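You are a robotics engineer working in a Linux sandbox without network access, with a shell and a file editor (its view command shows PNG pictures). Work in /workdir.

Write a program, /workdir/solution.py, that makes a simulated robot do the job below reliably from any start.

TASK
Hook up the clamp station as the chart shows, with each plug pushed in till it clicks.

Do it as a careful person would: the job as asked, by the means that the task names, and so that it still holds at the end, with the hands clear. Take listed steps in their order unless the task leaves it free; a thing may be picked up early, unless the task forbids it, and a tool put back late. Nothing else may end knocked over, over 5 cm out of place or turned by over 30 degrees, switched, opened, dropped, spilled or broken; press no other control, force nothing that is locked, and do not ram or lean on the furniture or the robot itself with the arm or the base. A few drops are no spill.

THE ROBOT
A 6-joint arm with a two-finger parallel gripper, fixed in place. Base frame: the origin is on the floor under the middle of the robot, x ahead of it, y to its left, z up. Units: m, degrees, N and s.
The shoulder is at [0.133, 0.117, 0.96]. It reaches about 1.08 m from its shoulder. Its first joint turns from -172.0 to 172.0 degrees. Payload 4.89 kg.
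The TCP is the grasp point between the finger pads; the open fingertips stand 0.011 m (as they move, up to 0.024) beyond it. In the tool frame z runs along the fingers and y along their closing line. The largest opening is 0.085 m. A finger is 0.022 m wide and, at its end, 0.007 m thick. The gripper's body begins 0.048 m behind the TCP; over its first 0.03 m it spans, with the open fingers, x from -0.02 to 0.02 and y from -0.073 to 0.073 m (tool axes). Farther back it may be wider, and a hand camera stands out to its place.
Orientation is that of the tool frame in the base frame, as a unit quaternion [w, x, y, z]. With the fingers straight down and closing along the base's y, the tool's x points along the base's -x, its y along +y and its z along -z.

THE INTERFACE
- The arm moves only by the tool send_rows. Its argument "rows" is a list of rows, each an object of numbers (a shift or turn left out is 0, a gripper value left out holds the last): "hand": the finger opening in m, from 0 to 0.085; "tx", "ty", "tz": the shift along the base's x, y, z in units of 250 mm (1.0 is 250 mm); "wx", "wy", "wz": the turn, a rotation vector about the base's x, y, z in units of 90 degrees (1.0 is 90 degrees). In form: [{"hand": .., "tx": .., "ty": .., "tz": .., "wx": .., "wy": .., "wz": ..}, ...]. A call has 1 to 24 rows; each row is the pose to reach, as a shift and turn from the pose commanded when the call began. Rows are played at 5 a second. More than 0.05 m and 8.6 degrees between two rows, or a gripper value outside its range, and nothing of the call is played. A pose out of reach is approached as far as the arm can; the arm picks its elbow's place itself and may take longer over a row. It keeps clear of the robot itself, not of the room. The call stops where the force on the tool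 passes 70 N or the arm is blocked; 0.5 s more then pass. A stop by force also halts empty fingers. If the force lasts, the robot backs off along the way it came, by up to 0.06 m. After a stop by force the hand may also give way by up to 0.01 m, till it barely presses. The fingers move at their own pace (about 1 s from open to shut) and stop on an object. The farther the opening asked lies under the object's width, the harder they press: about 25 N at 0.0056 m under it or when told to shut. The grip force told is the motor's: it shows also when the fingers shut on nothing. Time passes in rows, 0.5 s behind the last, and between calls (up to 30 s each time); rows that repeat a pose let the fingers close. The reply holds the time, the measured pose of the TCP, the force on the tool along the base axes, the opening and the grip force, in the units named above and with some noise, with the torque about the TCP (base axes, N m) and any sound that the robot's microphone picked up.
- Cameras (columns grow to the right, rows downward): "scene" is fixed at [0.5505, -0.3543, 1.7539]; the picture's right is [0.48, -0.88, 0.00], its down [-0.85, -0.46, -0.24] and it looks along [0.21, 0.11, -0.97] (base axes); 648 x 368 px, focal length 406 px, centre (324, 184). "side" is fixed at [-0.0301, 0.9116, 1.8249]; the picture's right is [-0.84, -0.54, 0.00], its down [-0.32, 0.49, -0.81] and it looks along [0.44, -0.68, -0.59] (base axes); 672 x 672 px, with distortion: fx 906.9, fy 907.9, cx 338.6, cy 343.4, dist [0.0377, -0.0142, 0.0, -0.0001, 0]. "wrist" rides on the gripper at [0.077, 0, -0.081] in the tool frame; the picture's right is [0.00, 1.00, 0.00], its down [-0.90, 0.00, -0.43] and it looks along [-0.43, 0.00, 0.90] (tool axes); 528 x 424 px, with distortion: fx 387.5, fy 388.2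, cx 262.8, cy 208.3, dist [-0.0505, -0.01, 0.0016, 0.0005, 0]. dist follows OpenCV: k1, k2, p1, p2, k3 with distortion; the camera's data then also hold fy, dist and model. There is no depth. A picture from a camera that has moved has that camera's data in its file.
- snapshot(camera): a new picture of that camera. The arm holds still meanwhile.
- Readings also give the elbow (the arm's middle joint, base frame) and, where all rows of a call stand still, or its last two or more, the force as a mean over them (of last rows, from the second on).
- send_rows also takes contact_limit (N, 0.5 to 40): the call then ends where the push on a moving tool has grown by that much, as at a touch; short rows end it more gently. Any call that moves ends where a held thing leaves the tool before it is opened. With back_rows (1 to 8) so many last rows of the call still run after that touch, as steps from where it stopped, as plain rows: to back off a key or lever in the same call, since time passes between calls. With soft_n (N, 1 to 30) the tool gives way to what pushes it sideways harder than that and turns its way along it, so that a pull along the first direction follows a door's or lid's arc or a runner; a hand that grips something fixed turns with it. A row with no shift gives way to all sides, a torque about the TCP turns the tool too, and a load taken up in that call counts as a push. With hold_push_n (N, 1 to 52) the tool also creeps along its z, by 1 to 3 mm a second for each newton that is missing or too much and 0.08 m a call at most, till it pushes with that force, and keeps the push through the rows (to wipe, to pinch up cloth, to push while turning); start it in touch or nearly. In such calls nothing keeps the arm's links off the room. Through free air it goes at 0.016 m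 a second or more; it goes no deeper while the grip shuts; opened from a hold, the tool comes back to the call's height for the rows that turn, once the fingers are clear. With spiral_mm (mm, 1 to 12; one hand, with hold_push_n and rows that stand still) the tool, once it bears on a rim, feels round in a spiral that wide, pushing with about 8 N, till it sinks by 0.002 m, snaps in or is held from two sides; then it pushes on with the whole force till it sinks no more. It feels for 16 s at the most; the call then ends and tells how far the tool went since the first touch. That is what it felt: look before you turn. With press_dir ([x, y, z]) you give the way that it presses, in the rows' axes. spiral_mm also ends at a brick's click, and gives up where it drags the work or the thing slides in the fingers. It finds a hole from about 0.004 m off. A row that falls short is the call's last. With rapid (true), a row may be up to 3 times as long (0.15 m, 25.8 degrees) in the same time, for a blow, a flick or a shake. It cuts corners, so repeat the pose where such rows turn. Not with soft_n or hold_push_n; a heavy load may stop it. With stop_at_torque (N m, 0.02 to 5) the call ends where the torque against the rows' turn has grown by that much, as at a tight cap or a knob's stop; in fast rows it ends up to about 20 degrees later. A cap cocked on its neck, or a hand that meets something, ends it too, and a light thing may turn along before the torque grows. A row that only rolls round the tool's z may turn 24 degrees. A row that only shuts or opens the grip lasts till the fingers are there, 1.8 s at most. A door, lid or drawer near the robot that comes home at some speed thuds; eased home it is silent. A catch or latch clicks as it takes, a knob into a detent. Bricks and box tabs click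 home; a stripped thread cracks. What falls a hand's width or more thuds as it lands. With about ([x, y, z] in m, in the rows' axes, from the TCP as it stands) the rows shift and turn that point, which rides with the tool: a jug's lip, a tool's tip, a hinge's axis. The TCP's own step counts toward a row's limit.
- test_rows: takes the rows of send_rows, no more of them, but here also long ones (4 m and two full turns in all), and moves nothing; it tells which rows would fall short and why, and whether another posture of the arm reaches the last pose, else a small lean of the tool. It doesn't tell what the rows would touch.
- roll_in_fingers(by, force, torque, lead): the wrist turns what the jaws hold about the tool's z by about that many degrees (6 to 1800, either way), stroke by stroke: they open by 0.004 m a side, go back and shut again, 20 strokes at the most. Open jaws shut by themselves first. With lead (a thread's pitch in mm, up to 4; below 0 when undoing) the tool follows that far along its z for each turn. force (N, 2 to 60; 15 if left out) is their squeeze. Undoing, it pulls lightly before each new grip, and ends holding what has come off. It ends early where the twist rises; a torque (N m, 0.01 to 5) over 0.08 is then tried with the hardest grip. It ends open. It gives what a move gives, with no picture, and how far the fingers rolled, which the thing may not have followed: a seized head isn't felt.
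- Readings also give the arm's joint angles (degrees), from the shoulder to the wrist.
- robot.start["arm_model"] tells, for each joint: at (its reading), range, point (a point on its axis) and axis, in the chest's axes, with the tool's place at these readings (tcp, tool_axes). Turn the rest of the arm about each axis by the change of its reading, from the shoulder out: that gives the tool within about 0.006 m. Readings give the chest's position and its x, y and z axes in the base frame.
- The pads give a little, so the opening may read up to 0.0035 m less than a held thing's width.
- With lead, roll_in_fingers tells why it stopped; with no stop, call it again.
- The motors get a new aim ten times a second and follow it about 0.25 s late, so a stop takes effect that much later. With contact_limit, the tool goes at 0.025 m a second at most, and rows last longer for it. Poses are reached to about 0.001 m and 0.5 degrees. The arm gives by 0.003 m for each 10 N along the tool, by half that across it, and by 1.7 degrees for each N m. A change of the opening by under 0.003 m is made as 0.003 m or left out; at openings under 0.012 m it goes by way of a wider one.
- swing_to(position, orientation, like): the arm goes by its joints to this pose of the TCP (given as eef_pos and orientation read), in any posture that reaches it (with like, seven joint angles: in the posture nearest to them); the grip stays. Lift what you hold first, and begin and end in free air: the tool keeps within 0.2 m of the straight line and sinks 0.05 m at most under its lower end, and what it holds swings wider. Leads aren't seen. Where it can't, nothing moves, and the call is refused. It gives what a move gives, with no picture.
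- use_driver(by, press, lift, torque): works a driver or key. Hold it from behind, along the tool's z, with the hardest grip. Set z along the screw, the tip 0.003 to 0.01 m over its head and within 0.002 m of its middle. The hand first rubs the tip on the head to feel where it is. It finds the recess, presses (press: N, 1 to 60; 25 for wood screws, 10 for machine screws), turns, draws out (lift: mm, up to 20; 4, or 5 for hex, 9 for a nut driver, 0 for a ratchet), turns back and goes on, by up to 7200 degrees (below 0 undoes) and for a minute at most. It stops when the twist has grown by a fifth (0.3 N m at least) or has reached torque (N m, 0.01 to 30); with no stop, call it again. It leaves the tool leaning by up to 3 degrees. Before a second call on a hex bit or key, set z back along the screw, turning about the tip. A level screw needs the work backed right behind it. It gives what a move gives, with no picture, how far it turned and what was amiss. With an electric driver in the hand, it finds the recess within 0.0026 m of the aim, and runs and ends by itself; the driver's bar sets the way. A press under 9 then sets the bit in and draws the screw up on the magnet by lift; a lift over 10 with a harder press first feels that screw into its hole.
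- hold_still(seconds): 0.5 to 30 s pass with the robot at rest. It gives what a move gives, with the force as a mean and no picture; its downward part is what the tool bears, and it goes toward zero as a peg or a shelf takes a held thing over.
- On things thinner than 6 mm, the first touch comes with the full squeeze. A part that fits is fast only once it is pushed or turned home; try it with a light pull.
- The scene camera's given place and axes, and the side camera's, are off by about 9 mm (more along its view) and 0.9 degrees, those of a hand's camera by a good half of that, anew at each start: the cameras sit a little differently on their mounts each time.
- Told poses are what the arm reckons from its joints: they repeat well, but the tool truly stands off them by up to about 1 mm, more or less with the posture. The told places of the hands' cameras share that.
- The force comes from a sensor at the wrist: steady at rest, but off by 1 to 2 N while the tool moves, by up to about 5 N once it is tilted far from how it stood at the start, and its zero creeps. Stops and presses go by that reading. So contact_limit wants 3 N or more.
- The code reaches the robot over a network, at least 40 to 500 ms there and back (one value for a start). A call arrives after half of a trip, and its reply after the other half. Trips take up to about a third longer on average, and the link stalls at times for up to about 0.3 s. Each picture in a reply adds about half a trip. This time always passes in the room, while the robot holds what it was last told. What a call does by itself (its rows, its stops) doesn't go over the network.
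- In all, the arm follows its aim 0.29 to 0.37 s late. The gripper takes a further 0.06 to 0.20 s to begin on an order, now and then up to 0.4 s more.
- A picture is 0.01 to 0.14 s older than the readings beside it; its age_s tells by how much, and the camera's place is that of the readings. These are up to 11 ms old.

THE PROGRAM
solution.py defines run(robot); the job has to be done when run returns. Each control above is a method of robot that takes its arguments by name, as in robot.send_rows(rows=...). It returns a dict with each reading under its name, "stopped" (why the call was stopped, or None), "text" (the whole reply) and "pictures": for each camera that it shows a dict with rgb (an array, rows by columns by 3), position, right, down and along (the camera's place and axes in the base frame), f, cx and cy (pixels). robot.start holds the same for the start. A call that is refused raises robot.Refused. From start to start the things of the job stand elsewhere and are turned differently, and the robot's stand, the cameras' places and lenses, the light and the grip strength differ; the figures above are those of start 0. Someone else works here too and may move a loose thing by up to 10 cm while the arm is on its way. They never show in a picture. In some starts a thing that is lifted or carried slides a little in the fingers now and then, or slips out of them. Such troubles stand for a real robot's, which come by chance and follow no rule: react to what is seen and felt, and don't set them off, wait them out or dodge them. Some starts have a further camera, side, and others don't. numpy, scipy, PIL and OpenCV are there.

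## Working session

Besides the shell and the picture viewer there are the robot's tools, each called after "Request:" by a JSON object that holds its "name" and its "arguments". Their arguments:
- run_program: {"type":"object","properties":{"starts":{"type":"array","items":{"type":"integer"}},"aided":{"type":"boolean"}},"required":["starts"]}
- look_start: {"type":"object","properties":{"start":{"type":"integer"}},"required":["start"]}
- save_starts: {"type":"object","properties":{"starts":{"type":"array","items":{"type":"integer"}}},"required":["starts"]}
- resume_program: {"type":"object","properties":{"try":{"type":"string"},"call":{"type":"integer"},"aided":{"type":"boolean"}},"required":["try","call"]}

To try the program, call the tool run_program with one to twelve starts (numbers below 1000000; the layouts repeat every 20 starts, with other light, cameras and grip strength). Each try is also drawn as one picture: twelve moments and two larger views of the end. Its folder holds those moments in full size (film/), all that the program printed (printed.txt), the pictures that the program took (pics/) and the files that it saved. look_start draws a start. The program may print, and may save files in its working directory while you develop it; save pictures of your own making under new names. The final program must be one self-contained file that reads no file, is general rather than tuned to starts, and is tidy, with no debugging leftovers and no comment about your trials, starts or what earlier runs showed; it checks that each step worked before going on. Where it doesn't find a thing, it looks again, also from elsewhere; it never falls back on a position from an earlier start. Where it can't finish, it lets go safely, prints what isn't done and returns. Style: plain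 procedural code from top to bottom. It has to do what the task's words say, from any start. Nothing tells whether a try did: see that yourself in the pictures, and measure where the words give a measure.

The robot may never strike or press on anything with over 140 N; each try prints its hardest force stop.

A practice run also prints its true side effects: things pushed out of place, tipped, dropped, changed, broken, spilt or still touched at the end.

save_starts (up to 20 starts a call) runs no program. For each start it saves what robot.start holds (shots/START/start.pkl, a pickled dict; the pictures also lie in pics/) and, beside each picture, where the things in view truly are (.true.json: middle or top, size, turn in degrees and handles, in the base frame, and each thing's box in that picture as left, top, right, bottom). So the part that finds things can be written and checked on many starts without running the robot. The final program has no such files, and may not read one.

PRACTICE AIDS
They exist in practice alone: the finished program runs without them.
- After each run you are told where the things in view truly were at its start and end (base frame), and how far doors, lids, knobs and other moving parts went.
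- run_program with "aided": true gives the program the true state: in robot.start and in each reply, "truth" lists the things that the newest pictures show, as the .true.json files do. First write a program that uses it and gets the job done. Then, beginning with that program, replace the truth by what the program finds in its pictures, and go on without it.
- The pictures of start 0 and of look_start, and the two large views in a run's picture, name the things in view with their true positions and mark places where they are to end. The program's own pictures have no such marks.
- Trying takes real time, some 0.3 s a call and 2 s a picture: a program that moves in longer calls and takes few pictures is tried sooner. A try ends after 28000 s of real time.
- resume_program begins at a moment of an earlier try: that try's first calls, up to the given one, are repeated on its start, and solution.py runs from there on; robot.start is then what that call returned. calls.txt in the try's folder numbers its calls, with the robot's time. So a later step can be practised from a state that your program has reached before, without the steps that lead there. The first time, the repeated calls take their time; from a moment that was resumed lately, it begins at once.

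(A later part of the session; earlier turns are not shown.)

```bash
cd /workdir; ls; cat dev/build.sh dev/clean.sh; wc -l dev/*.py; sh dev/build.sh; wc -l solution.py
```

```text
dev
old
pics
runs
shots
solution.py
start0
v
cd /workdir; cat dev/base.py dev/plug.py dev/plan.py dev/act.py dev/devtools.py > solution.py; python -c "import solution"
cd /workdir; cat dev/base.py dev/plug.py dev/plan.py dev/act.py | grep -v '# DEV$' > solution.py; python -c "import solution"; rm -rf __pycache__
  301 dev/act.py
   30 dev/ba.py
  263 dev/base.py
   14 dev/col.py
   61 dev/devtools.py
    4 dev/ed.py
    7 dev/ends.py
   36 dev/exp_hang.py
   40 dev/exp_mech.py
   19 dev/exp_scan.py
   16 dev/exp_survey.py
   12 dev/m2.py
   14 dev/mont.py
   39 dev/off.py
  387 dev/plan.py
  191 dev/plug.py
   28 dev/rect.py
   19 dev/short.py
    5 dev/t1.py
    6 dev/t10.py
   15 dev/t2.py
   16 dev/t3.py
   11 dev/t4.py
   15 dev/t5.py
   24 dev/t6.py
    7 dev/t7.py
   19 dev/t8.py
   12 dev/t9.py
   24 dev/tdim.py
   22 dev/thand.py
   14 dev/tops.py
   34 dev/tplug.py
   22 dev/tri0.py
 1727 total
1203 solution.py
```

```bash
cd /workdir; cat dev/base.py dev/plug.py
```

```text
import cv2
import numpy as np
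from scipy.optimize import least_squares
from scipy.spatial import cKDTree
from scipy.spatial.transform import Rotation

SOCKETS = {"CLAMP SHUT": 0.353, "CLAMP OPEN": 0.307, "VALVE A": 0.227, "VALVE B": 0.181, "VALVE COIL": 0.134,
           "BOX 1": 0.046, "BOX 2": 0.0, "BOX 3": -0.046, "SENSOR F1": -0.120, "SENSOR K1": -0.185}
HOSE_SOCKETS = ("CLAMP SHUT", "CLAMP OPEN", "VALVE A", "VALVE B")
CHART = {"red": ("VALVE B", "CLAMP SHUT"), "blue": ("VALVE A", "CLAMP OPEN"), "grey": ("VALVE COIL", "BOX 2"),
         "yellow": ("SENSOR F1", "BOX 1"), "green": ("SENSOR K1", "BOX 3")}
COLOURS = list(CHART)
PIN = {"red": 0.014, "blue": 0.014, "grey": 0.011, "yellow": 0.011, "green": 0.011}
CABLE = 0.3
SURVEY = [(0, 0.24, 0, 25), (-0.12, 0.24, -35, 25), (-0.05, 0.24, 35, 20), (0, 0.24, 0, 5),
          (0.1, 0.22, 0, 40), (0.15, 0.24, -35, 20), (0.22, 0.24, 35, 25), (0.27, 0.24, 0, 5)]
LENS = np.array([0.077, 0, -0.081])
UP = np.array([0.0, 0.0, 1.0])
DOWN = np.diag([-1.0, 1.0, -1.0])
WOOD = np.array([1.29, 1.0, 0.69])

state = {}


def rot(axis, degrees):
    return Rotation.from_euler(axis, degrees, degrees=True).as_matrix()


def attitude(yaw, lean):
    return rot("z", yaw) @ rot("y", -lean) @ DOWN


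def unit(v):
    return v / np.linalg.norm(v, axis=-1, keepdims=True)


def note(reply):
    w, x, y, z = reply["orientation"]
    state["R"] = Rotation.from_quat([x, y, z, w]).as_matrix()
    state["p"] = reply["eef_pos"] + state["R"][:, 1] * state["offset"]
    state["reply"] = reply
    return reply


def row(shift, turn=(0, 0, 0), hand=None):
    values = [*(np.asarray(shift) / 0.25), *(np.asarray(turn) / (np.pi / 2))]
    out = dict(zip(("tx", "ty", "tz", "wx", "wy", "wz"), map(float, values)))
    if hand is not None:
        out["hand"] = float(hand)
    return out


def wrap(degrees):
    return (degrees + 180) % 360 - 180


def wrist_turn(p, R):
    """About how far the last joint stands from the middle of its range with the tool at this pose."""
    return wrap(np.degrees(np.arctan2(-R[0, 1], R[1, 1]) - np.arctan2(p[1], p[0])) + 15)


def move(robot, p, R=None, hand=None, step=0.04, **options):
    """Moves the TCP in a straight line; a wide turn goes the way round that the wrist allows."""
    R = state["R"] if R is None else R
    swing = wrist_turn(p, R) - wrist_turn(state["p"], state["R"])
    legs = [((p + state["p"]) / 2, rot("z", swing / 2) @ state["R"])] * int(abs(swing) > 120) + [(p, R)]
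    for place, attitude_there in legs:
        for _ in range(4):
            shift = place - state["p"]
            turn = Rotation.from_matrix(attitude_there @ state["R"].T).as_rotvec()
            n = int(max(np.linalg.norm(shift) / step, np.degrees(np.linalg.norm(turn)) / 8)) + 1
            parts = [i / n for i in range(1, n + 1)] + [1.0]
            reply = note(robot.send_rows(rows=[row(shift * s, turn * s, hand) for s in parts[:24]], **options))
            if reply["stopped"]:
                return reply
            if len(parts) <= 24:
                break
    return reply


def make_view(picture, gap=0.085):
    rgb = picture["rgb"].astype(np.float32) + 1
    hue, sat, _ = cv2.split(cv2.cvtColor(cv2.blur(rgb, (5, 5)) / 256, cv2.COLOR_RGB2HSV))
    wood = (hue > 22) & (hue < 40) & (sat > 0.33) & (sat < 0.62)
    if wood.mean() > 0.1:
        tint = np.median(rgb[wood], axis=0)
        state["gain"] = WOOD * 105 / tint
    return {"rgb": rgb * state.get("gain", np.ones(3)).astype(np.float32),
            "C": np.array(picture["position"], float),
            "R": Rotation.from_matrix(np.column_stack([picture[k] for k in ("right", "down", "along")])).as_matrix(),
            "K": np.array([[picture["f"], 0, picture["cx"]], [0, picture["fy"], picture["cy"]], [0, 0, 1]]),
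            "dist": np.array(picture["dist"], float), "gap": gap, "tcp": state["p"], "tool": state["R"]}


def look(robot):
    r = robot.snapshot(camera="wrist")
    state.setdefault("log", []).append(dict(r, p=state["p"], R=state["R"], gap=state["reply"]["finger_gap"], tag=state.get("tag"), extra=state.get("extra"), time=state["reply"]["time"]))  # DEV
    return make_view(r["pictures"]["wrist"], state["reply"]["finger_gap"])


def camera(view, mount=None):
    mount = state["mount"] if mount is None else mount
    return view["C"] + view["R"] @ mount[:3], view["R"] @ Rotation.from_rotvec(mount[3:]).as_matrix()


def project(view, points, mount=None):
    C, R = camera(view, mount)
    q = (points - C) @ R
    depth = np.maximum(q[..., 2], 0.01)
    x, y = np.clip(q[..., 0] / depth, -1.3, 1.3), np.clip(q[..., 1] / depth, -1.3, 1.3)
    k1, k2, p1, p2, k3 = view["dist"]
    r2 = x * x + y * y
    radial = 1 + r2 * (k1 + r2 * (k2 + r2 * k3))
    u = x * radial + 2 * p1 * x * y + p2 * (r2 + 2 * x * x)
    v = y * radial + 2 * p2 * x * y + p1 * (r2 + 2 * y * y)
    K = view["K"]
    return np.stack([K[0, 0] * u + K[0, 2], K[1, 1] * v + K[1, 2]], axis=-1)


def rays(view, pixels):
    flat = cv2.undistortPoints(np.asarray(pixels, float).reshape(-1, 1, 2), view["K"], view["dist"])[:, 0]
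    return unit(np.column_stack([flat, np.ones(len(flat))]) @ camera(view)[1].T)


def on_level(view, pixels, z):
    C, d = camera(view)[0], rays(view, pixels)
    return C + d * ((z - C[2]) / d[:, 2:])


def sample(image, pixels, outside=0.0):
    grid = pixels.reshape(-1, pixels.shape[-2], 2).astype(np.float32)
    out = cv2.remap(image, grid, None, cv2.INTER_LINEAR, borderMode=cv2.BORDER_CONSTANT, borderValue=(outside,) * 3)
    return out.reshape(pixels.shape[:-1] + image.shape[2:])


def aim(target, distance, yaw, lean, below=0.0):
    R = attitude(yaw, lean)
    sight = rot("z", yaw) @ rot("y", -(lean + 25.7 + below)) @ -UP
    return target - sight * distance - R @ LENS, R


def junction_box(view):
    """The middle of the largest broad yellow patch."""
    hue, sat, val = cv2.split(cv2.cvtColor(cv2.GaussianBlur(view["rgb"], (0, 0), 1.0) / 256, cv2.COLOR_RGB2HSV))
    mask = ((hue > 41) & (hue < 62) & (sat > 0.68) & (val > 0.15)).astype(np.uint8)
    mask = cv2.morphologyEx(mask, cv2.MORPH_CLOSE, np.ones((5, 5), np.uint8))
    mask = cv2.morphologyEx(mask, cv2.MORPH_OPEN, cv2.getStructuringElement(cv2.MORPH_ELLIPSE, (17, 17)))
    count, _, stats, centres = cv2.connectedComponentsWithStats(mask)
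    return centres[1 + np.argmax(stats[1:, 4])] if count > 1 else None


def intersect(views, pixels):
    A, b = np.zeros((3, 3)), np.zeros(3)
    for view, pixel in zip(views, pixels):
        d = rays(view, pixel)[0]
        across = np.eye(3) - np.outer(d, d)
        A, b = A + across, b + across @ camera(view)[0]
    return np.linalg.solve(A, b)


def station_point(local, pose=None):
    pose = state["station"] if pose is None else pose
    return pose[:3] + np.asarray(local) @ rot("z", pose[3]).T


def socket_point(name, pose=None):
    return station_point([0, SOCKETS[name], 0], pose)


def find_hole(view, name, reach):
    pitch = 0.00025
    radius = (0.0034 if name in HOSE_SOCKETS else 0.0045) / pitch
    k = int(0.0075 / pitch)
    n = int(reach / pitch) + k
    a, b = np.meshgrid(np.arange(-n, n + 1) * pitch, np.arange(-n, n + 1) * pitch)
    points = station_point(np.stack([0 * a, SOCKETS[name] + a, b], axis=-1))
    pixels = project(view, points)
    u, v = pixels[n, n]
    if not (20 < u < 508 and 20 < v < 275):
        return None
    patch = np.log(sample(view["rgb"][..., 0].copy(), pixels) + 8)
    x, y = np.meshgrid(np.arange(-k, k + 1), np.arange(-k, k + 1))
    r, sector = np.hypot(x, y), (np.arctan2(y, x) // (np.pi / 4)) % 8

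    def mean(region):
        return cv2.matchTemplate(patch, (region / region.sum()).astype(np.float32), cv2.TM_CCORR)

    ring = (r > radius + 1) & (r < radius + 9)
    steps = np.array([mean(ring & (sector == i)) - mean((r < radius - 1) & (sector == i)) for i in range(8)])
    i, j = np.unravel_index(np.argmax(steps.min(axis=0) + 0.3 * steps.mean(axis=0)), steps.shape[1:])
    if steps[:, i, j].min() < 0.2:
        return None
    angles = np.linspace(0, 2 * np.pi, 24, endpoint=False)
    spokes = np.column_stack([np.cos(angles), np.sin(angles)])
    radii = np.arange(radius - 6, radius + 6, 0.25)
    centre = np.array([j + k, i + k], float)
    for _ in range(3):
        profile = sample(patch, centre + spokes[:, None] * radii[:, None])
        rise = np.maximum(np.diff(profile, axis=1), 0) ** 2 + 1e-12
        edge = rise @ radii[1:] / rise.sum(axis=1)
        centre += spokes.T @ edge * 2 / len(angles)
    return sample(pixels.astype(np.float32), centre[None, None])[0, 0].astype(float)


def finger_offset(view):
    """How far along the closing line the finger pads are seen to stand from the told TCP."""
    across, along = np.arange(-240, 241) * 0.0001, np.arange(12)[:, None] * 0.002
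    pads = view["tcp"] + np.stack(np.broadcast_arrays(0.011, across, along), axis=-1) @ view["tool"].T
    profile = sample(np.log(cv2.GaussianBlur(view["rgb"], (0, 0), 0.8) + 12), project(view, pads))
    edges = np.sqrt(np.linalg.norm(profile[:, 4:] - profile[:, :-4], axis=2))
    symmetry = sum(np.convolve(line, line, "same") for line in edges - edges.mean(axis=1, keepdims=True))
    return (np.argmax(symmetry[168:309]) - 70) * 0.00005


def adjust(sightings, guess):
    """Fits the camera's mount and the station's pose to the sighted holes; gives each one's error in pixels."""
    def residuals(x):
        errors = [project(view, socket_point(name, x[6:]), x[:6]) - pixel for view, name, pixel in sightings]
        prior = [x[:3] / 0.005, x[3:6] / 0.01, (x[6:] - guess) / [0.02, 0.02, 0.02, 5]]
        return np.concatenate(errors + prior)

    fit = least_squares(residuals, np.concatenate([state["mount"], state["station"]]), loss="soft_l1",
                        x_scale=[0.001] * 9 + [0.1])
    state["mount"], state["station"] = fit.x[:6], fit.x[6:]
    return np.linalg.norm(fit.fun[:2 * len(sightings)].reshape(-1, 2), axis=1)


def sight_box(robot, y):
    """Looks down on the bench and then slantwise at the yellow junction box; gives the box's place."""
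    move(robot, np.array([0.6, y, 1.25]), attitude(0, 0), hand=0.085)
    above = look(robot)
    first = junction_box(above)
    if first is None:
        return None
    move(robot, *aim(on_level(above, first, 0.8)[0] - [0, 0.04, 0], 0.36, 0, 30))
    slanted = look(robot)
    second = junction_box(slanted)
    return None if second is None else intersect([above, slanted], [first, second])


def survey(robot):
    """Measures the station's pose and the camera's mount from the socket holes; tells whether they fit."""
    for y in (-0.17, 0.08, -0.4, 0.3):
        state["mount"] = np.zeros(6)
        box = sight_box(robot, y)
        if box is None or not 0.7 < box[2] < 0.9:
            continue
        guess = np.array([box[0] - 0.041, box[1], box[2] + 0.003, 0])
        state["station"], views, sightings = guess.copy(), [], []
        for along, distance, yaw, lean in SURVEY:
            move(robot, *aim(station_point([0, along, 0]), distance, yaw, lean), hand=0.025)
            views.append(look(robot))
            holes = {name: find_hole(views[-1], name, 0.012) for name in SOCKETS}
            sightings += [(views[-1], name, pixel) for name, pixel in holes.items() if pixel is not None]
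            errors = adjust(sightings, guess)
        log("survey", len(errors), np.median(errors).round(2), errors.max().round(2), state["mount"].round(4), state["station"].round(4))  # DEV
        if np.sum(errors < 0.8) >= max(20, 0.7 * len(errors)):
            state["offset"] = np.median([finger_offset(view) for view in views])
            log("offset", np.round([finger_offset(view) * 1000 for view in views], 2))  # DEV
            return True
    return False




def ramp(x, low, high):
    return np.clip((x - low) / (high - low), 0, 1)


def colour_maps(view):
    if "maps" not in view:
        r, g, b = cv2.split(cv2.GaussianBlur(view["rgb"], (0, 0), 0.7) + 5)
        x, y = np.log(r / g), np.log(b / g)
        view["maps"] = {
            "blue": ramp(y - x, 0.25, 0.55) * ramp(y, 0.05, 0.2),
            "red": ramp(x, 0.48, 0.78),
            "yellow": ramp(-y, 0.8, 1.08) * ramp(-abs(x - 0.18), -0.3, -0.2),
            "green": ramp(-x, 0.1, 0.45) * ramp(-y, 0.1, 0.3),
            "grey": ramp(y - x, -0.42, -0.2) * ramp(x - y, -0.35, -0.2) * ramp(-abs(y), -0.3, -0.18) * ramp(g, 45, 68),
            "dark": ramp(-np.maximum(np.maximum(r, g), b), -78, -52)}
        maps, (rows, columns) = view["maps"], np.indices(g.shape)
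        maps["seen"] = ((rows < 240 + view["gap"] * 400) | (abs(columns - 263) < view["gap"] * 1600 - 32)).astype(np.float32)
        for colour in COLOURS:
            cover = np.max([maps[c] for c in COLOURS if c not in (colour, "grey")], axis=0)
            maps["open " + colour] = maps["seen"] * (1 - cv2.dilate(cover, np.ones((3, 3))) * (1 - maps[colour]))
    return view["maps"]


def on_plug(view, centre, axis, local):
    centre, axis = centre[..., None, :], axis[..., None, :]
    side = unit(np.cross(axis, camera(view)[0] - centre))
    facing = np.cross(side, axis)
    return project(view, centre + (local[:, :1] * axis + local[:, 1:2] * side + local[:, 2:] * facing) / 1000)


def patch_points(along, across, radius):
    return [(s, t, np.sqrt(max(radius ** 2 - t ** 2, 0))) for s in along for t in across]


def plug_score(views, colour, centre, axis):
    tests = [(patch_points((-9.5, -3, 3, 9.5), (-6.5, 0, 6.5), 8.5), colour, 1, 3),
             (patch_points((-8, 0, 8), (-11, 11), 0), colour, 0, 1.5),
             (patch_points((15, 19), (-5, 0, 5), 8), colour, 0, 0.3 if colour == "grey" else 1),
             (patch_points((-19.5, -17, -14.5), (-2, 2), 4.5), "dark", 1, 2.5),
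             (patch_points((-20, -17), (-8.5, 8.5), 0), "dark", 0, 0.5),
             (patch_points((-25, -29), (0,), 2.5), colour, 1, 1)]
    total, weight = 0, 0
    for view in views:
        maps = colour_maps(view)
        for local, name, wanted, share in tests:
            pixels = on_plug(view, centre, axis, np.array(local))
            seen = sample(maps["open " + colour], pixels)
            total += share * (seen * (1 - abs(sample(maps[name], pixels) - wanted)) + 0.1 * (1 - seen)).mean(axis=-1)
            weight += share * (seen + 0.2 * (1 - seen)).mean(axis=-1)
    return total / weight


def direction(yaw, pitch):
    yaw, pitch = np.radians(yaw), np.radians(pitch)
    return np.stack([np.cos(yaw) * np.cos(pitch), np.sin(yaw) * np.cos(pitch), np.sin(pitch) + 0 * yaw], axis=-1)


def climb(score, start, spread, rounds=6):
    random = np.random.default_rng(0)
    best, spread = np.array(start, float), np.array(spread, float)
    for _ in range(rounds):
        trials = best + spread * random.standard_normal((150, len(best)))
        elite = trials[np.argsort(-score(trials))[:12]]
        best, spread = elite.mean(axis=0), 0.35 * spread + 0.65 * elite.std(axis=0)
    return best


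def outline(colour, from_behind):
    """Edge points of boot and sleeve (mm): place, outward normal, and the colour inside."""
    edges = [((s, k * 8.5, 0), (0, k, 0), colour) for s in (-9, -5, -1, 3, 7, 10) for k in (-1, 1)]
    edges += [((s, k * (5.3 + (s + 11.5) * 0.19), 0), (0, k, 0), "dark") for s in (-20, -18, -16) for k in (-1, 1)]
    edges += [(p, (1, 0, 0), colour) for p in patch_points((11.5,), (-6, -4, -2, 0, 2, 4, 6), 8.4)]
    edges += [(p, (-1, 0, 0), "dark") for p in patch_points((-21.5,), (-1, 0, 1), 2.7 if from_behind else 3.4)]
    edges += [(p, (-1, 0, 0), colour) for p in patch_points((-11.5,), (-3, -1.5, 0, 1.5, 3), 5.3 if from_behind else 7.8)]
    return np.array([e[0] for e in edges]), np.array([e[1] for e in edges]), np.array([e[2] for e in edges])


def fit_edges(views, colour, pose, slack):
    """Refines a pose (x, y, z, yaw, pitch) on the edges; also gives the share of the edges that agree."""
    start, offsets = np.array(pose, float), np.arange(-5, 5.01, 0.25)
    for reach in (4.0, 2.0, 1.5):
        found = []
        for view in views:
            centre, axis, maps = pose[:3], direction(*pose[3:]), colour_maps(view)
            local, outward, inside = outline(colour, axis @ (camera(view)[0] - centre) < 0)
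            pixels = on_plug(view, centre, axis, local)
            normal = unit(on_plug(view, centre, axis, local + outward) - pixels)
            lines = pixels[:, None] + normal[:, None] * offsets[:, None]
            rgb = sample(view["rgb"], lines)
            step = np.linalg.norm(rgb[:, 4:] - rgb[:, :-4], axis=-1)
            inner = lines - 2.5 * normal[:, None]
            right = np.where(inside[:, None] == "dark", sample(maps["dark"], inner), sample(maps[colour], inner))
            peak = np.argmax(step * (0.1 + right[:, 2:-2]) * np.exp(-(offsets[2:-2] / reach) ** 2 / 2), axis=1)
            near = abs(np.arange(step.shape[1]) - peak[:, None]) <= 6
            weights = near * np.maximum(step - 0.6 * step[np.arange(len(peak)), peak, None], 0) + 1e-9
            place = pixels + normal * (weights @ offsets[2:-2] / weights.sum(axis=1))[:, None]
            trust = ramp(step[np.arange(len(peak)), peak], 2, 8) * ramp(right[np.arange(len(peak)), peak + 2], 0, 0.5)
            found.append((view, local, normal, place, trust * sample(maps["open " + colour], pixels[None])[0]))

        def residuals(x):
            return np.concatenate([((on_plug(view, x[:3], direction(*x[3:]), local) - place) * normal).sum(axis=1) * trust
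                                   for view, local, normal, place, trust in found] + [(x - start) / slack * 0.5])

        fit = least_squares(residuals, pose, loss="cauchy", f_scale=0.5, x_scale=[0.001] * 3 + [1, 1], max_nfev=12)
        pose = fit.x
    trust = np.concatenate([f[4] for f in found])
    state["fit"] = (found, fit.fun)  # DEV
    return pose, np.mean((abs(fit.fun[:-5]) < 0.8) * trust)


def grid(middle, half, heights, pitch):
    x, y = (np.arange(-h, h, pitch) for h in half)
    return np.stack(np.meshgrid(middle[0] + x, middle[1] + y, heights, indexing="ij"), axis=-1)


def find_plugs(views, colours, points, tries):
    pixels = [project(view, points.reshape(len(points), -1, 3)) for view in views]
    flat, low = points.reshape(-1, 3), points[..., 2].min()
    rise = points[..., 2].max() > low
    turns = np.array([(yaw, pitch) for yaw in range(-180, 180, 15) for pitch in ((-30, 0, 25) if rise else (0,))], float)
    plugs = []
    for colour in colours:
        thick = seen = 0
        for view, px in zip(views, pixels):
            blur = 0.004 * view["K"][0, 0] / np.linalg.norm(camera(view)[0] - flat.mean(axis=0))
            maps = colour_maps(view)
            thick += sample(cv2.GaussianBlur(maps[colour] * maps["seen"], (0, 0), blur), px)
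            seen += sample(cv2.GaussianBlur(maps["open " + colour], (0, 0), blur), px)
        thick = (thick / np.maximum(seen, 0.6 * len(views) + 0.1)).ravel()
        keep = (thick > 0.6) & (station_local(flat)[:, 0] < -0.004)
        spots, thick, mine = flat[keep], thick[keep], []
        for _ in range(tries):
            if not len(spots):
                break
            spot = spots[np.argmax(thick)]
            keep = np.linalg.norm((spots - spot) * [1, 1, 0.5], axis=1) > 0.011
            spots, thick = spots[keep], thick[keep]
            axes = np.tile(direction(*turns.T), (3, 1))
            shifts = np.repeat([-0.005, 0, 0.005], len(turns))[:, None] * axes
            scores = plug_score(views, colour, spot + shifts, axes)
            k = np.argmax(scores)
            if scores[k] < 0.6:
                continue
            pose = climb(lambda x: plug_score(views, colour, x[:, :3], direction(x[:, 3], x[:, 4])) - np.maximum(low - x[:, 2], 0) * 20,
                         [*(spot + shifts[k]), *turns[k % len(turns)]], [0.002, 0.002, 0.003 * rise, 8, 12 * rise])
            score = plug_score(views, colour, pose[None, :3], direction(*pose[3:])[None])[0]
            if score > 0.72:
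                mine.append({"colour": colour, "pose": pose, "score": score})
        plugs += distinct(mine)[:3]
    return plugs


def distinct(plugs):
    """Keeps the best of each group of finds that would overlap."""
    kept, cores = [], np.full((1, 3), 9.0)
    for plug in sorted(plugs, key=lambda p: -p["score"]):
        core = plug["pose"][:3] + np.outer([-0.012, -0.004, 0.004, 0.012], direction(*plug["pose"][3:]))
        if np.linalg.norm(core[:, None] - cores, axis=2).min() > 0.011:
            kept.append(plug)
            cores = np.vstack([cores, core])
    return kept


def station_local(points):
    return (points - state["station"][:3]) @ rot("z", state["station"][3])


def bench():
    return state["station"][2] - 0.052


def ridge(view, R, centre, axis):
    """Colour changes along the top line of a held plug, for any number of poses."""
    corners = np.array([(-27, 2.7), (-21.5, 2.7), (-21.4, 3.4), (-11.5, 5.3), (-11.4, 8.5), (11.5, 8.5), (17, 8)])
    place = np.interp(np.arange(91), [0, 10, 12, 32, 44, 82, 90], np.arange(7))
    along, up = (np.interp(place, np.arange(7), column) / 1000 for column in corners.T)
    top = np.cross(axis, R[:, 1])
    line = centre[:, None] + along[:, None] * axis[:, None] + up[:, None] * top[:, None]
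    image = np.log(cv2.GaussianBlur(view["rgb"], (0, 0), 1.2) + 12)
    profile = sum(sample(image, project(view, line + R[:, 1] * side)) for side in (-0.001, 0, 0.001)) / 3
    change = np.tanh((profile[:, 2:] - profile[:, :-2]) / 0.15)
    return unit(change.reshape(len(change), -1) + 1e-9)


def held_ridge(view, p, R, held, lean, changes):
    """The same for a plug that slid along the fingers and tilted in them by the given amounts."""
    angle = np.radians(lean - changes[:, 1])
    axis = np.column_stack([-np.cos(angle), 0 * angle, np.sin(angle)]) @ R.T
    return ridge(view, R, p + R @ held + np.outer(changes[:, 0], R[:, 2]), axis)
```

```bash
cd /workdir; cat dev/plan.py
```

```text
def overview(robot, colour, y):
    yaw = state["station"][3]
    R = attitude(yaw, 2)
    move(robot, station_point([-0.25, y, 0.33]) - R @ LENS, R, hand=0.085)
    state["tag"] = f"over {colour}"  # DEV
    points = grid(station_point([-0.125, y, 0]), (0.12, 0.24), [bench() + 0.0085], 0.003)
    return find_plugs([look(robot)], [colour], points, 30)[:2]


def scan(robot, middle):
    yaw, views = state["station"][3], []
    middle = np.array([middle[0], middle[1], bench()])
    order = 1 if state["p"][1] > middle[1] else -1
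    state["tag"] = "scan"; state["extra"] = dict(middle=middle, plugged=list(state["plugged"]))  # DEV
    for x, y, z, turn, lean in ((-0.18, 0.14, 0.27, -25, 10), (-0.05, 0.05, 0.32, 0, -17),
                                (-0.05, -0.05, 0.32, 0, -17), (-0.18, -0.14, 0.27, 25, 10))[::order]:
        R = attitude(yaw + turn, lean)
        move(robot, middle + rot("z", yaw) @ [x, y, z] - R @ LENS, R, hand=0.085)
        views.append(look(robot))
    return views


def cable_points(views, middle):
    """Places above the bench that no view contradicts: per colour, those that three views show and those that two do."""
    points = grid(middle - [0.04, 0, 0], (0.12, 0.14), bench() + np.arange(0.0025, 0.1, 0.002), 0.002).reshape(-1, 3)
    votes = np.zeros((len(points), len(COLOURS)), np.int8)
    for done, view in enumerate(views, 1):
        maps, C = colour_maps(view), camera(view)[0]
        verdicts = np.dstack([np.where(maps["open " + c] < 0.5, 0, np.where(maps[c] > 0.5, 1, -9)) for c in COLOURS])
        floor = cv2.morphologyEx(np.maximum(maps["grey"], maps["dark"]), cv2.MORPH_OPEN, np.ones((35, 35))) > 0.3
        verdicts[cv2.dilate(floor.astype(np.uint8), np.ones((13, 13))) > 0, COLOURS.index("grey")] = 0
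        verdicts = np.pad(verdicts.astype(np.int8), ((1, 1), (1, 1), (0, 0)))
        u, v = np.clip(np.rint(project(view, points)).astype(int) + 1, 0, np.array(verdicts.shape[1::-1]) - 1).T
        behind = station_local(C + (points - C) * ((bench() - C[2]) / (points[:, 2:] - C[2])))
        votes += np.minimum(verdicts[v, u], behind[:, :1] < 0.002)
        alive = votes.max(axis=1) >= max(done + 2 - len(views), 0)
        points, votes = points[alive], votes[alive]
    return [{c: dense(points[votes[:, i] >= least]) for i, c in enumerate(COLOURS)} for least in (3, 2)]


def dense(points):
    return points[cKDTree(points).query_ball_point(points, 0.0061, return_length=True) >= 8]


def plug_hull(pose):
    along = np.arange(-0.0215, 0.036, 0.003)
    radius = np.interp(along, [-0.0215, -0.0125, -0.0115, 0.0225, 0.0235], [0.0034, 0.0053, 0.0085, 0.0085, 0.0035])
    angles = np.linspace(0, 2 * np.pi, 12, endpoint=False)
    local = np.stack(np.broadcast_arrays(along[:, None], np.outer(radius, np.cos(angles)), np.outer(radius, np.sin(angles))), -1)
    return pose[:3] + local.reshape(-1, 3) @ (rot("z", pose[3]) @ rot("y", -pose[4])).T


def seated_pose(name):
    return np.array([*station_point([-0.0225, SOCKETS[name], 0]), state["station"][3], 0])


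def obstacles(loose):
    """Adds the station and the plugged ends to loose points; a fourth column tells how stiff each point is."""
    y, z = np.meshgrid(np.arange(-0.23, 0.39, 0.004), np.arange(-0.052, 0.045, 0.004))
    rigid = [station_point(np.stack([0 * y + 0.008, y, z], axis=-1).reshape(-1, 3))]
    boots = [np.full(3, 9.0)]
    for name in state["plugged"]:
        rigid.append(plug_hull(seated_pose(name)))
        boots.append(station_point([-0.044, SOCKETS[name], 0]))
        stub = [(x, SOCKETS[name] + side, 0) for x in np.arange(-0.06, -0.044, 0.002) for side in (-0.003, 0.003)]
        loose = np.vstack([loose, station_point(stub)])
    rigid = np.vstack(rigid)
    stiffness = 0.25 + 0.75 * ramp(-np.linalg.norm(loose[:, None] - boots, axis=2).min(axis=1), -0.05, 0)
    return np.vstack([np.column_stack([loose, stiffness]), np.column_stack([rigid, np.full(len(rigid), 3)])])


def unexplained(points, views, colour, pose, radius, rear, nose):
    """Keeps the points that some view shows in their colour and not in line with the rod at this pose."""
    axis, apart = direction(*pose[3:]), np.zeros(len(points), bool)
    for view in views if len(points) else []:
        sight = unit(points - camera(view)[0])
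        offset = points - pose[:3]
        offset -= sight * (offset * sight).sum(axis=1, keepdims=True)
        slanted = axis - sight * (sight @ axis)[:, None]
        along = np.clip((offset * slanted).sum(axis=1) / (slanted ** 2).sum(axis=1), -rear, nose)
        maps = colour_maps(view)
        shown = sample(maps[colour] * maps["open " + colour], project(view, points)[:, None])[:, 0] > 0.25
        apart |= shown & (np.linalg.norm(offset - slanted * along[:, None], axis=1) > radius)
    return points[apart]


def grasp_pose(pose, lean, ahead=0.0):
    R = attitude(pose[3], lean + pose[4])
    tilt = np.radians(abs(lean + pose[4]))
    past = (min(pose[2] - bench() - 0.0015, 0.009) - 0.011 * np.sin(tilt)) / np.cos(tilt)
    return pose[:3] + direction(*pose[3:]) * ahead - R[:, 2] * (0.024 - past), R


def overlap(depths):
    return 1000 * np.sort(np.append(np.maximum(depths, 0), np.zeros(4)))[-4:].mean()


def clash(things, tcp, R, gap):
    """How far (mm, weighted) fingers, linkage and camera cut into things on their way in along the tool's axis."""
    u, v, w = ((things[:, :3] - tcp) @ R).T
    back = 0.024 - w
    thick = np.interp(back, [0.036, 0.04, 0.1, 0.11], [0.011, 0.02, 0.02, 0.04])
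    wide = gap / 2 + np.interp(back, [0, 0.018, 0.035, 0.048, 0.07, 0.1], [0.007, 0.009, 0.017, 0.031, 0.036, 0.05])
    tips = np.minimum.reduce([0.012 - abs(u), gap / 2 + 0.008 - abs(v), back + 0.001])
    body = np.minimum.reduce([thick + 0.001 - abs(u), wide + 0.001 - abs(v), back + 0.001])
    lens = np.minimum.reduce([0.025 - abs(u - LENS[0]), 0.025 - abs(v), LENS[2] + 0.012 - w])
    return 2 * overlap(tips) + overlap(np.maximum(body, lens) * things[:, 3])


def around(things, place, reach):
    return things[np.linalg.norm(things[:, :3] - place[:3], axis=1) < reach]


def hooks(points, pose, R):
    """How far (mm) things lie over the nose of a plug that is lifted along the tool's axis."""
    frame = np.column_stack([direction(*pose[3:]), R[:, 1], -R[:, 2]])
    along, side, above = np.linalg.solve(frame, (points - pose[:3]).T)
    return overlap(np.minimum.reduce([along, 0.037 - along, 0.009 - abs(side), above]))


def awkward(tcp, R):
    """A cost for poses beyond the arm's reach or the wrist's range, or with the camera over the station."""
    stretch = np.linalg.norm((tcp - R[:, 2] * 0.242)[:2] - [0.06, 0]) - 0.905
    return 1500 * max(stretch, 0) + 1000 * max(station_local(tcp + R @ LENS)[0] + 0.02, 0) + 100 * (abs(wrist_turn(tcp, R)) > 162)


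def plan_grasp(pose, things, quick=False):
    things, best = around(things, pose, 0.15), None
    for lean in (15, 30) if quick else (15, 10, 22, 30):
        for ahead in (0,) if quick else (0, -0.004, 0.004):
            centre, R = grasp_pose(pose, lean, ahead)
            base = 0.12 * abs(lean - 15) + max(abs(lean + pose[4] - 10) - 24, 0) + 400 * abs(ahead)
            base += awkward(centre, R) + hooks(things[things[:, 3] < 3, :3], pose, R)
            for gap, aside in ((0.028, 0),) if quick else ((0.034, 0), (0.028, 0), (0.024, 0), (0.028, 0.002), (0.028, -0.002)):
                tcp = centre + R[:, 1] * aside
                cost = base + 100 * (0.034 - gap + abs(aside)) + clash(things, tcp, R, gap)
                if best is None or cost < best["cost"]:
                    best = {"cost": cost, "pose": pose, "lean": lean, "ahead": ahead, "gap": gap, "aside": aside}
    return best


def free_gap(name, side):
    """Distance from a socket to the next plugged one on a side."""
    return min([gap for n in state["plugged"] for gap in [(SOCKETS[n] - SOCKETS[name]) * side] if gap > 0], default=1)


def spans():
    """The stretches along the station that plugged cables stand over."""
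    ends = [[SOCKETS[name] for name in names if name in state["plugged"]] for names in CHART.values()]
    return [(min(ys), max(ys)) for ys in ends if ys]


def covered(*ys):
    return any(low < max(ys) + 0.035 and high > min(ys) - 0.035 for low, high in spans())


def trace(points, start, heading):
    """Follows a cable in steps of 8 mm."""
    path, misses = [start], 0
    while len(path) < 20 and misses < 4:
        ahead = path[-1] + heading * 0.008
        near = points[np.linalg.norm(points - ahead, axis=1) < 0.008] - ahead
        misses = 0 if len(near) > 4 else misses + 1
        if not misses:
            ahead += near.mean(axis=0) - heading * (near.mean(axis=0) @ heading)
        heading = unit(heading + unit(ahead - path[-1]))
        path.append(ahead)
    return np.array(path[:len(path) - misses])


def away_from(points, path, distance):
    return points[np.linalg.norm(points[:, None] - path, axis=2).min(axis=1) > distance]


def lying_on(views, colour, path, cables):
    """The loose cables that hide a stretch of this one from above, each with the place where it does."""
    line = np.vstack([np.linspace(a, b, 8, endpoint=False) for a, b in zip(path, path[1:])] + [path[-1:]])
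    steep = sorted(views, key=lambda view: view["R"][2, 2])[:2]
    found = {}
    for other in COLOURS:
        if other != colour and len(free_sockets(other)) == 2 and len(cables[other]):
            near = cKDTree(cables[other]).query_ball_point(line, 0.01, return_length=True) >= 20
            hidden = []
            for view in steep:
                maps, pixels = colour_maps(view), project(view, line)[None]
                hidden.append(near & (sample(maps[other], pixels)[0] > 0.5) & (sample(maps[colour], pixels)[0] < 0.3))
            if np.sum(hidden, axis=1).min() >= 2 and np.sum(hidden) >= 6:
                found[other] = np.median(line[np.any(hidden, axis=0)], axis=0)
    return found


def study(views, colour, middle):
    """Gives the loose plugs of a colour round a place, each with what lies in the way of taking it."""
    points = grid(middle, (0.08, 0.1), bench() + np.arange(0.0085, 0.08, 0.004), 0.004)
    plugs = find_plugs(views, COLOURS, points, 10)
    for plug in plugs:
        plug["pose"], edges = fit_edges(views, plug["colour"], plug["pose"], np.array([0.003] * 3 + [10, 10]))
        plug["score"] += edges / 4
    plugs = distinct([p for p in plugs if p["score"] > 0.85])
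    cables, faint = cable_points(views, middle)
    for plug in plugs:
        cables = {c: unexplained(cables[c], views, c, plug["pose"], 0.0115, 0.012, 0.027) for c in COLOURS}
    mine = [p for p in plugs if p["colour"] == colour and socket_at(p["pose"]) not in state["plugged"]]
    for plug in mine:
        axis = direction(*plug["pose"][3:])
        plug["own"] = unexplained(cables[colour], views, colour, plug["pose"], 0.009, 0.04, 0)
        plug["path"] = trace(faint[colour], plug["pose"][:3] - axis * 0.022, -axis)
        plug["under"] = lying_on(views, colour, plug["path"], cables)
        plug["others"] = np.vstack([cables[c] for c in COLOURS if c != colour]
                                   + [plug_hull(p["pose"]) for p in plugs if p is not plug])
        plug["loops"] = np.vstack([cables[c] for c in COLOURS if not free_sockets(c)] + [np.zeros((0, 3))])
    state["study"] = dict(views=views, cables=cables, plugs=plugs, middle=middle)  # DEV
    return mine[:len(free_sockets(colour))]


def socket_at(pose):
    return next((n for n in SOCKETS if np.linalg.norm((station_local(pose[:3]) - [-0.027, SOCKETS[n], 0]) * [0.7, 1, 1]) < 0.008), None)


def locate(robot, colour):
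    """Finds the loose plugs of a cable: where one is expected, then all along the bench, then before its sockets."""
    plugs, spotted, free = [], [], free_sockets(colour)

    def look_round(place):
        new = [p for p in study(scan(robot, place), colour, place) if not known(p["pose"][:3])]
        return (plugs + new)[:len(free)]

    def known(place):
        return any(np.linalg.norm((place - p["pose"][:3]) * [1, 1, 0.3]) < 0.016 for p in plugs)

    if colour in state["expected"]:
        plugs = look_round(state["expected"].pop(colour))
    for y in sorted((-0.2, 0.07, 0.34), key=lambda y: abs(y - np.mean([SOCKETS[n] for n in CHART[colour]]))):
        if max(len(plugs), sum(p["score"] > 0.83 for p in spotted)) < len(free):
            spotted = distinct(spotted + overview(robot, colour, y))
    places = [p["pose"][:3] for p in spotted]
    if not plugs and len(places) > 1 and np.linalg.norm(places[0] - places[1]) < 0.13:
        plugs = look_round((places[0] + places[1]) / 2)
    for place in places:
        if len(plugs) < len(free) and not known(place):
            plugs = look_round(place)
    for name in free:
        plugs = plugs or look_round(station_point([-0.08, SOCKETS[name], 0]))
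    return plugs


def free_sockets(colour):
    return [n for n in CHART[colour] if n not in state["plugged"]]


def rate_grasp(plug):
    """The best grasp of a plug; places where the hand has not got down before cost more."""
    grasp = plan_grasp(plug["pose"], obstacles(np.vstack([plug["own"], plug["others"]])))
    grasp["cost"] += 12 * sum(np.linalg.norm(plug["pose"][:3] - place) < 0.008 for place in state["missed"])
    return dict(grasp, plug=plug, colour=plug["colour"])


def plan_connection(plugs):
    """Picks the plug and the socket so that a first end leaves the second one room to be taken.

    Gives the best job as things lie, and the one that would be best if its plug lay free.
    """
    jobs = []
    for plug in plugs:
        pose, free, grasp = plug["pose"], free_sockets(plug["colour"]), rate_grasp(plug)
        log("  plug", plug["colour"], loc(pose), f"sc {plug['score']:.2f} cost {grasp['cost']:.1f} path {len(plug['path'])}", list(plug["under"]) or "")  # DEV
        if socket_at(pose) in free:
            job = dict(grasp, socket=socket_at(pose), side=0, total=0)
            return job, job
        other = next((p["pose"][:3] for p in plugs if p is not plug), plug["path"][-1])
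        side = np.sign((other - pose[:3]) @ direction(pose[3] + 90, 0)) * (len(free) == 2)
        x, y, z = station_local(pose[:3])
        for name, partner in zip(free, free[::-1]):
            gap, flipped = free_gap(name, side), side * (SOCKETS[partner] - SOCKETS[name]) < 0
            trailing = station_local(other)[1] + 0.8 * (SOCKETS[name] - y)
            roomy = abs(station_local(other)[1] - y) > 0.12 and not covered(trailing)
            wound = x > -0.15 and z < -0.03 and any(a < y < b and not a <= SOCKETS[name] <= b for a, b in spans())
            extra = (60 * ramp(-gap, -0.115, -0.07) + 2 * (gap < 0.15)) * (not roomy) + 30 * wound + 3 * flipped
            extra += 10 * abs(y - SOCKETS[name])
            jobs.append(dict(grasp, socket=name, side=side, total=grasp["cost"] + extra, extra=extra))
    return min(jobs, key=lambda job: job["total"]), min(jobs, key=lambda job: job["extra"] + 0.1 * job["cost"])


def plan_aside(plugs, way, limit):
    """Plans to lay a loose cable down beyond a limit that is measured along the station, the given way."""
    jobs = []
    for plug in plugs:
        grasp, here = rate_grasp(plug), station_local(plug["pose"][:3])[1]
        leading = all(way * station_local(p["pose"][:3])[1] <= way * here for p in plugs)
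        still = obstacles(away_from(plug["others"], np.array([p["pose"][:3] for p in plugs]), 0.037))
        for beyond in (0, 0.015, 0.03):
            y = np.clip(way * (max(limit + 0.075 * leading, way * here + 0.03) + beyond), -0.29, 0.5)
            places = [station_point([-0.07, y - way * back, -0.0435]) for back in (0, 0.06 if leading else -0.06)]
            crowding = sum(plan_grasp(np.array([*p, state["station"][3], 0]), still, quick=True)["cost"] for p in places)
            if way * (y - here) > 0.02:
                jobs.append(dict(grasp, goal=[-0.07, y, -0.042], yaw=state["station"][3], side=-way if leading else way,
                                 total=grasp["cost"] + 0.2 * crowding + 100 * beyond + 10 * (not leading)))
    return min(jobs, key=lambda job: job["total"], default=None)


def plan_unhook(first, second):
    """For two cables that lie over each other in turn: plans to lift the leg that starts on top over the other one."""
    def steps(plug, place):
        return np.argmin(np.linalg.norm(plug["path"] - place, axis=1))

    legs = []
    for plugs, other in ((first, second[0]["colour"]), (second, first[0]["colour"])):
        crossings = [(plug, plug["under"][other]) for plug in plugs if other in plug["under"]]
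        legs.append(min(crossings, key=lambda crossing: steps(*crossing)))
    (lower, _), (upper, _) = sorted(legs, key=lambda leg: steps(legs[0][0], leg[1]))
    across = direction(lower["pose"][3] + 90, 0)
    way = np.sign((lower["pose"][:3] - upper["pose"][:3]) @ across)
    x, y, _ = station_local(lower["pose"][:3] + across * way * 0.036)
    return dict(rate_grasp(upper), goal=[min(x, -0.05), y, -0.042], yaw=lower["pose"][3], side=-way)


def outward(colour):
    return 1 if CHART[colour][0] in HOSE_SOCKETS else -1


def pinches(path, own, others):
    """Rates the places along a cable where the fingertips could pinch it."""
    for i in range(2, min(len(path) - 1, 15)):
        tangent = path[i - 1] - path[i + 1]
        yaw = (np.degrees(np.arctan2(tangent[1], tangent[0])) + 90) % 180 - 90
        things = around(obstacles(np.vstack([others, away_from(own, path[max(i - 3, 0):i + 4], 0.012)])), path[i], 0.15)
        for lean in (4, 15):
            tcp, R = grasp_pose(np.array([*(path[i] - 0.002 * UP), yaw, 0]), lean)
            cost = clash(things, tcp, R, 0.016) + awkward(tcp, R) + 0.4 * i + 0.1 * lean
            cost += 12 * sum(np.linalg.norm(path[i] - place) < 0.012 for place in state["missed"])
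            yield {"cost": cost, "place": path[i], "tcp": tcp, "R": R, "yaw": yaw, "rest": CABLE - 0.008 * i, "lift": 0.004}


def plan_drag(plug):
    """Finds where to pinch a plug's cable and where to pull it so that the plug comes to lie free."""
    pose, path = plug["pose"], plug["path"]
    still = obstacles(np.vstack([plug["others"], away_from(plug["own"], path, 0.011)]))
    here, anchors = station_local(pose[:3]), [SOCKETS[n] for n in CHART[plug["colour"]] if n in state["plugged"]]
    belly = station_local(path[-8:]).mean(axis=0)[1]
    loops = np.column_stack([plug["loops"], np.ones(len(plug["loops"]))])
    goals, plans = [], []
    for x in set(np.clip(here[0] - np.array([0, 0.03, 0.06]), -0.14, -0.045)):
        for y in here[1] + np.arange(-0.12, 0.121, 0.01):
            goal = np.array([*station_point([x, y, -0.0435]), state["station"][3], 0])
            settled = np.array([*station_point([-0.04 if anchors else x, y, -0.0435]), *goal[3:]])
            cost = plan_grasp(settled, still, quick=True)["cost"] + 20 * np.linalg.norm(goal[:3] - pose[:3])
            for offset in [(y - anchor) * np.sign(belly - anchor) for anchor in anchors]:
                cost += 200 * max(offset - 0.095, 0.07 - offset, 0)
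            goals.append((cost + 200 * max(0.03 - np.linalg.norm(goal[:3] - pose[:3]), 0), goal))
    for pinch in pinches(path, plug["own"], np.vstack([plug["others"], plug_hull(pose)])):
        tcp, near = pinch["tcp"], around(still, pinch["tcp"], 0.22)
        for cost, goal in sorted(goals, key=lambda g: g[0])[:16]:
            turn = np.clip(wrap(goal[3] - pose[3]), -60, 60)
            end = goal[:3] + rot("z", turn) @ (tcp - pose[:3])
            end[2] = tcp[2] + pinch["lift"]
            sweep = [(tcp + (end - tcp) * s, rot("z", turn * s) @ pinch["R"]) for s in np.arange(1, 10) / 9]
            cost += max(clash(near, *at, 0.008) for at in sweep[2::3]) + awkward(*sweep[-1])
            cost += 60 * np.linalg.norm(end - tcp) * np.mean([clash(loops, *at, 0.008) for at in sweep])
            for anchor in anchors:
                cost += 500 * max(np.linalg.norm(end - station_point([-0.044, anchor, -0.02])) - 0.8 * pinch["rest"], 0)
            plans.append(dict(pinch, cost=pinch["cost"] + cost, end=end, turn=turn, goal=goal[:3]))
    return min(plans, key=lambda plan: plan["cost"], default=None)


def plan_fetch(robot, colour):
    """For a plug that is nowhere to be seen: swings the cable's rearmost part in from the bench's edge."""
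    sockets = [SOCKETS[n] for n in CHART[colour] if n in state["plugged"]] or [SOCKETS[n] for n in CHART[colour]]
    anchor = np.mean(sockets)
    for y in (anchor, anchor - 0.16, anchor + 0.16):
        middle = station_point([-0.19, y, -0.052])
        cables = cable_points(scan(robot, middle), middle)[0]
        own = cables[colour]
        low = own[(own[:, 2] < bench() + 0.03) & (station_local(own)[:, 0] > -0.25)]
        if len(low) < 40 or np.sum(station_local(low)[:, 0] < -0.21) < 10:
            continue
        rear = around(low, low[np.argsort(station_local(low)[:, 0])[10]], 0.006).mean(axis=0)
        path = trace(own, rear, unit(around(own[own[:, 0] > rear[0]], rear, 0.025).mean(axis=0) - rear))
        plan = min(pinches(path, own, np.vstack([cables[c] for c in COLOURS if c != colour])), key=lambda p: p["cost"], default=None)
        if plan:
            pivot = station_point([-0.06, anchor, 0])
            arm = station_local(plan["tcp"]) - station_local(pivot)
            turn = -np.sign(arm[1]) * max(60 - abs(np.degrees(np.arctan2(arm[1], -arm[0]))), 15)
            end = pivot + rot("z", turn) @ (plan["tcp"] - pivot) * [0.8, 0.8, 1]
            return dict(plan, end=end + 0.01 * UP, turn=turn * 1.2, lift=0.07, goal=None)
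    return None
```

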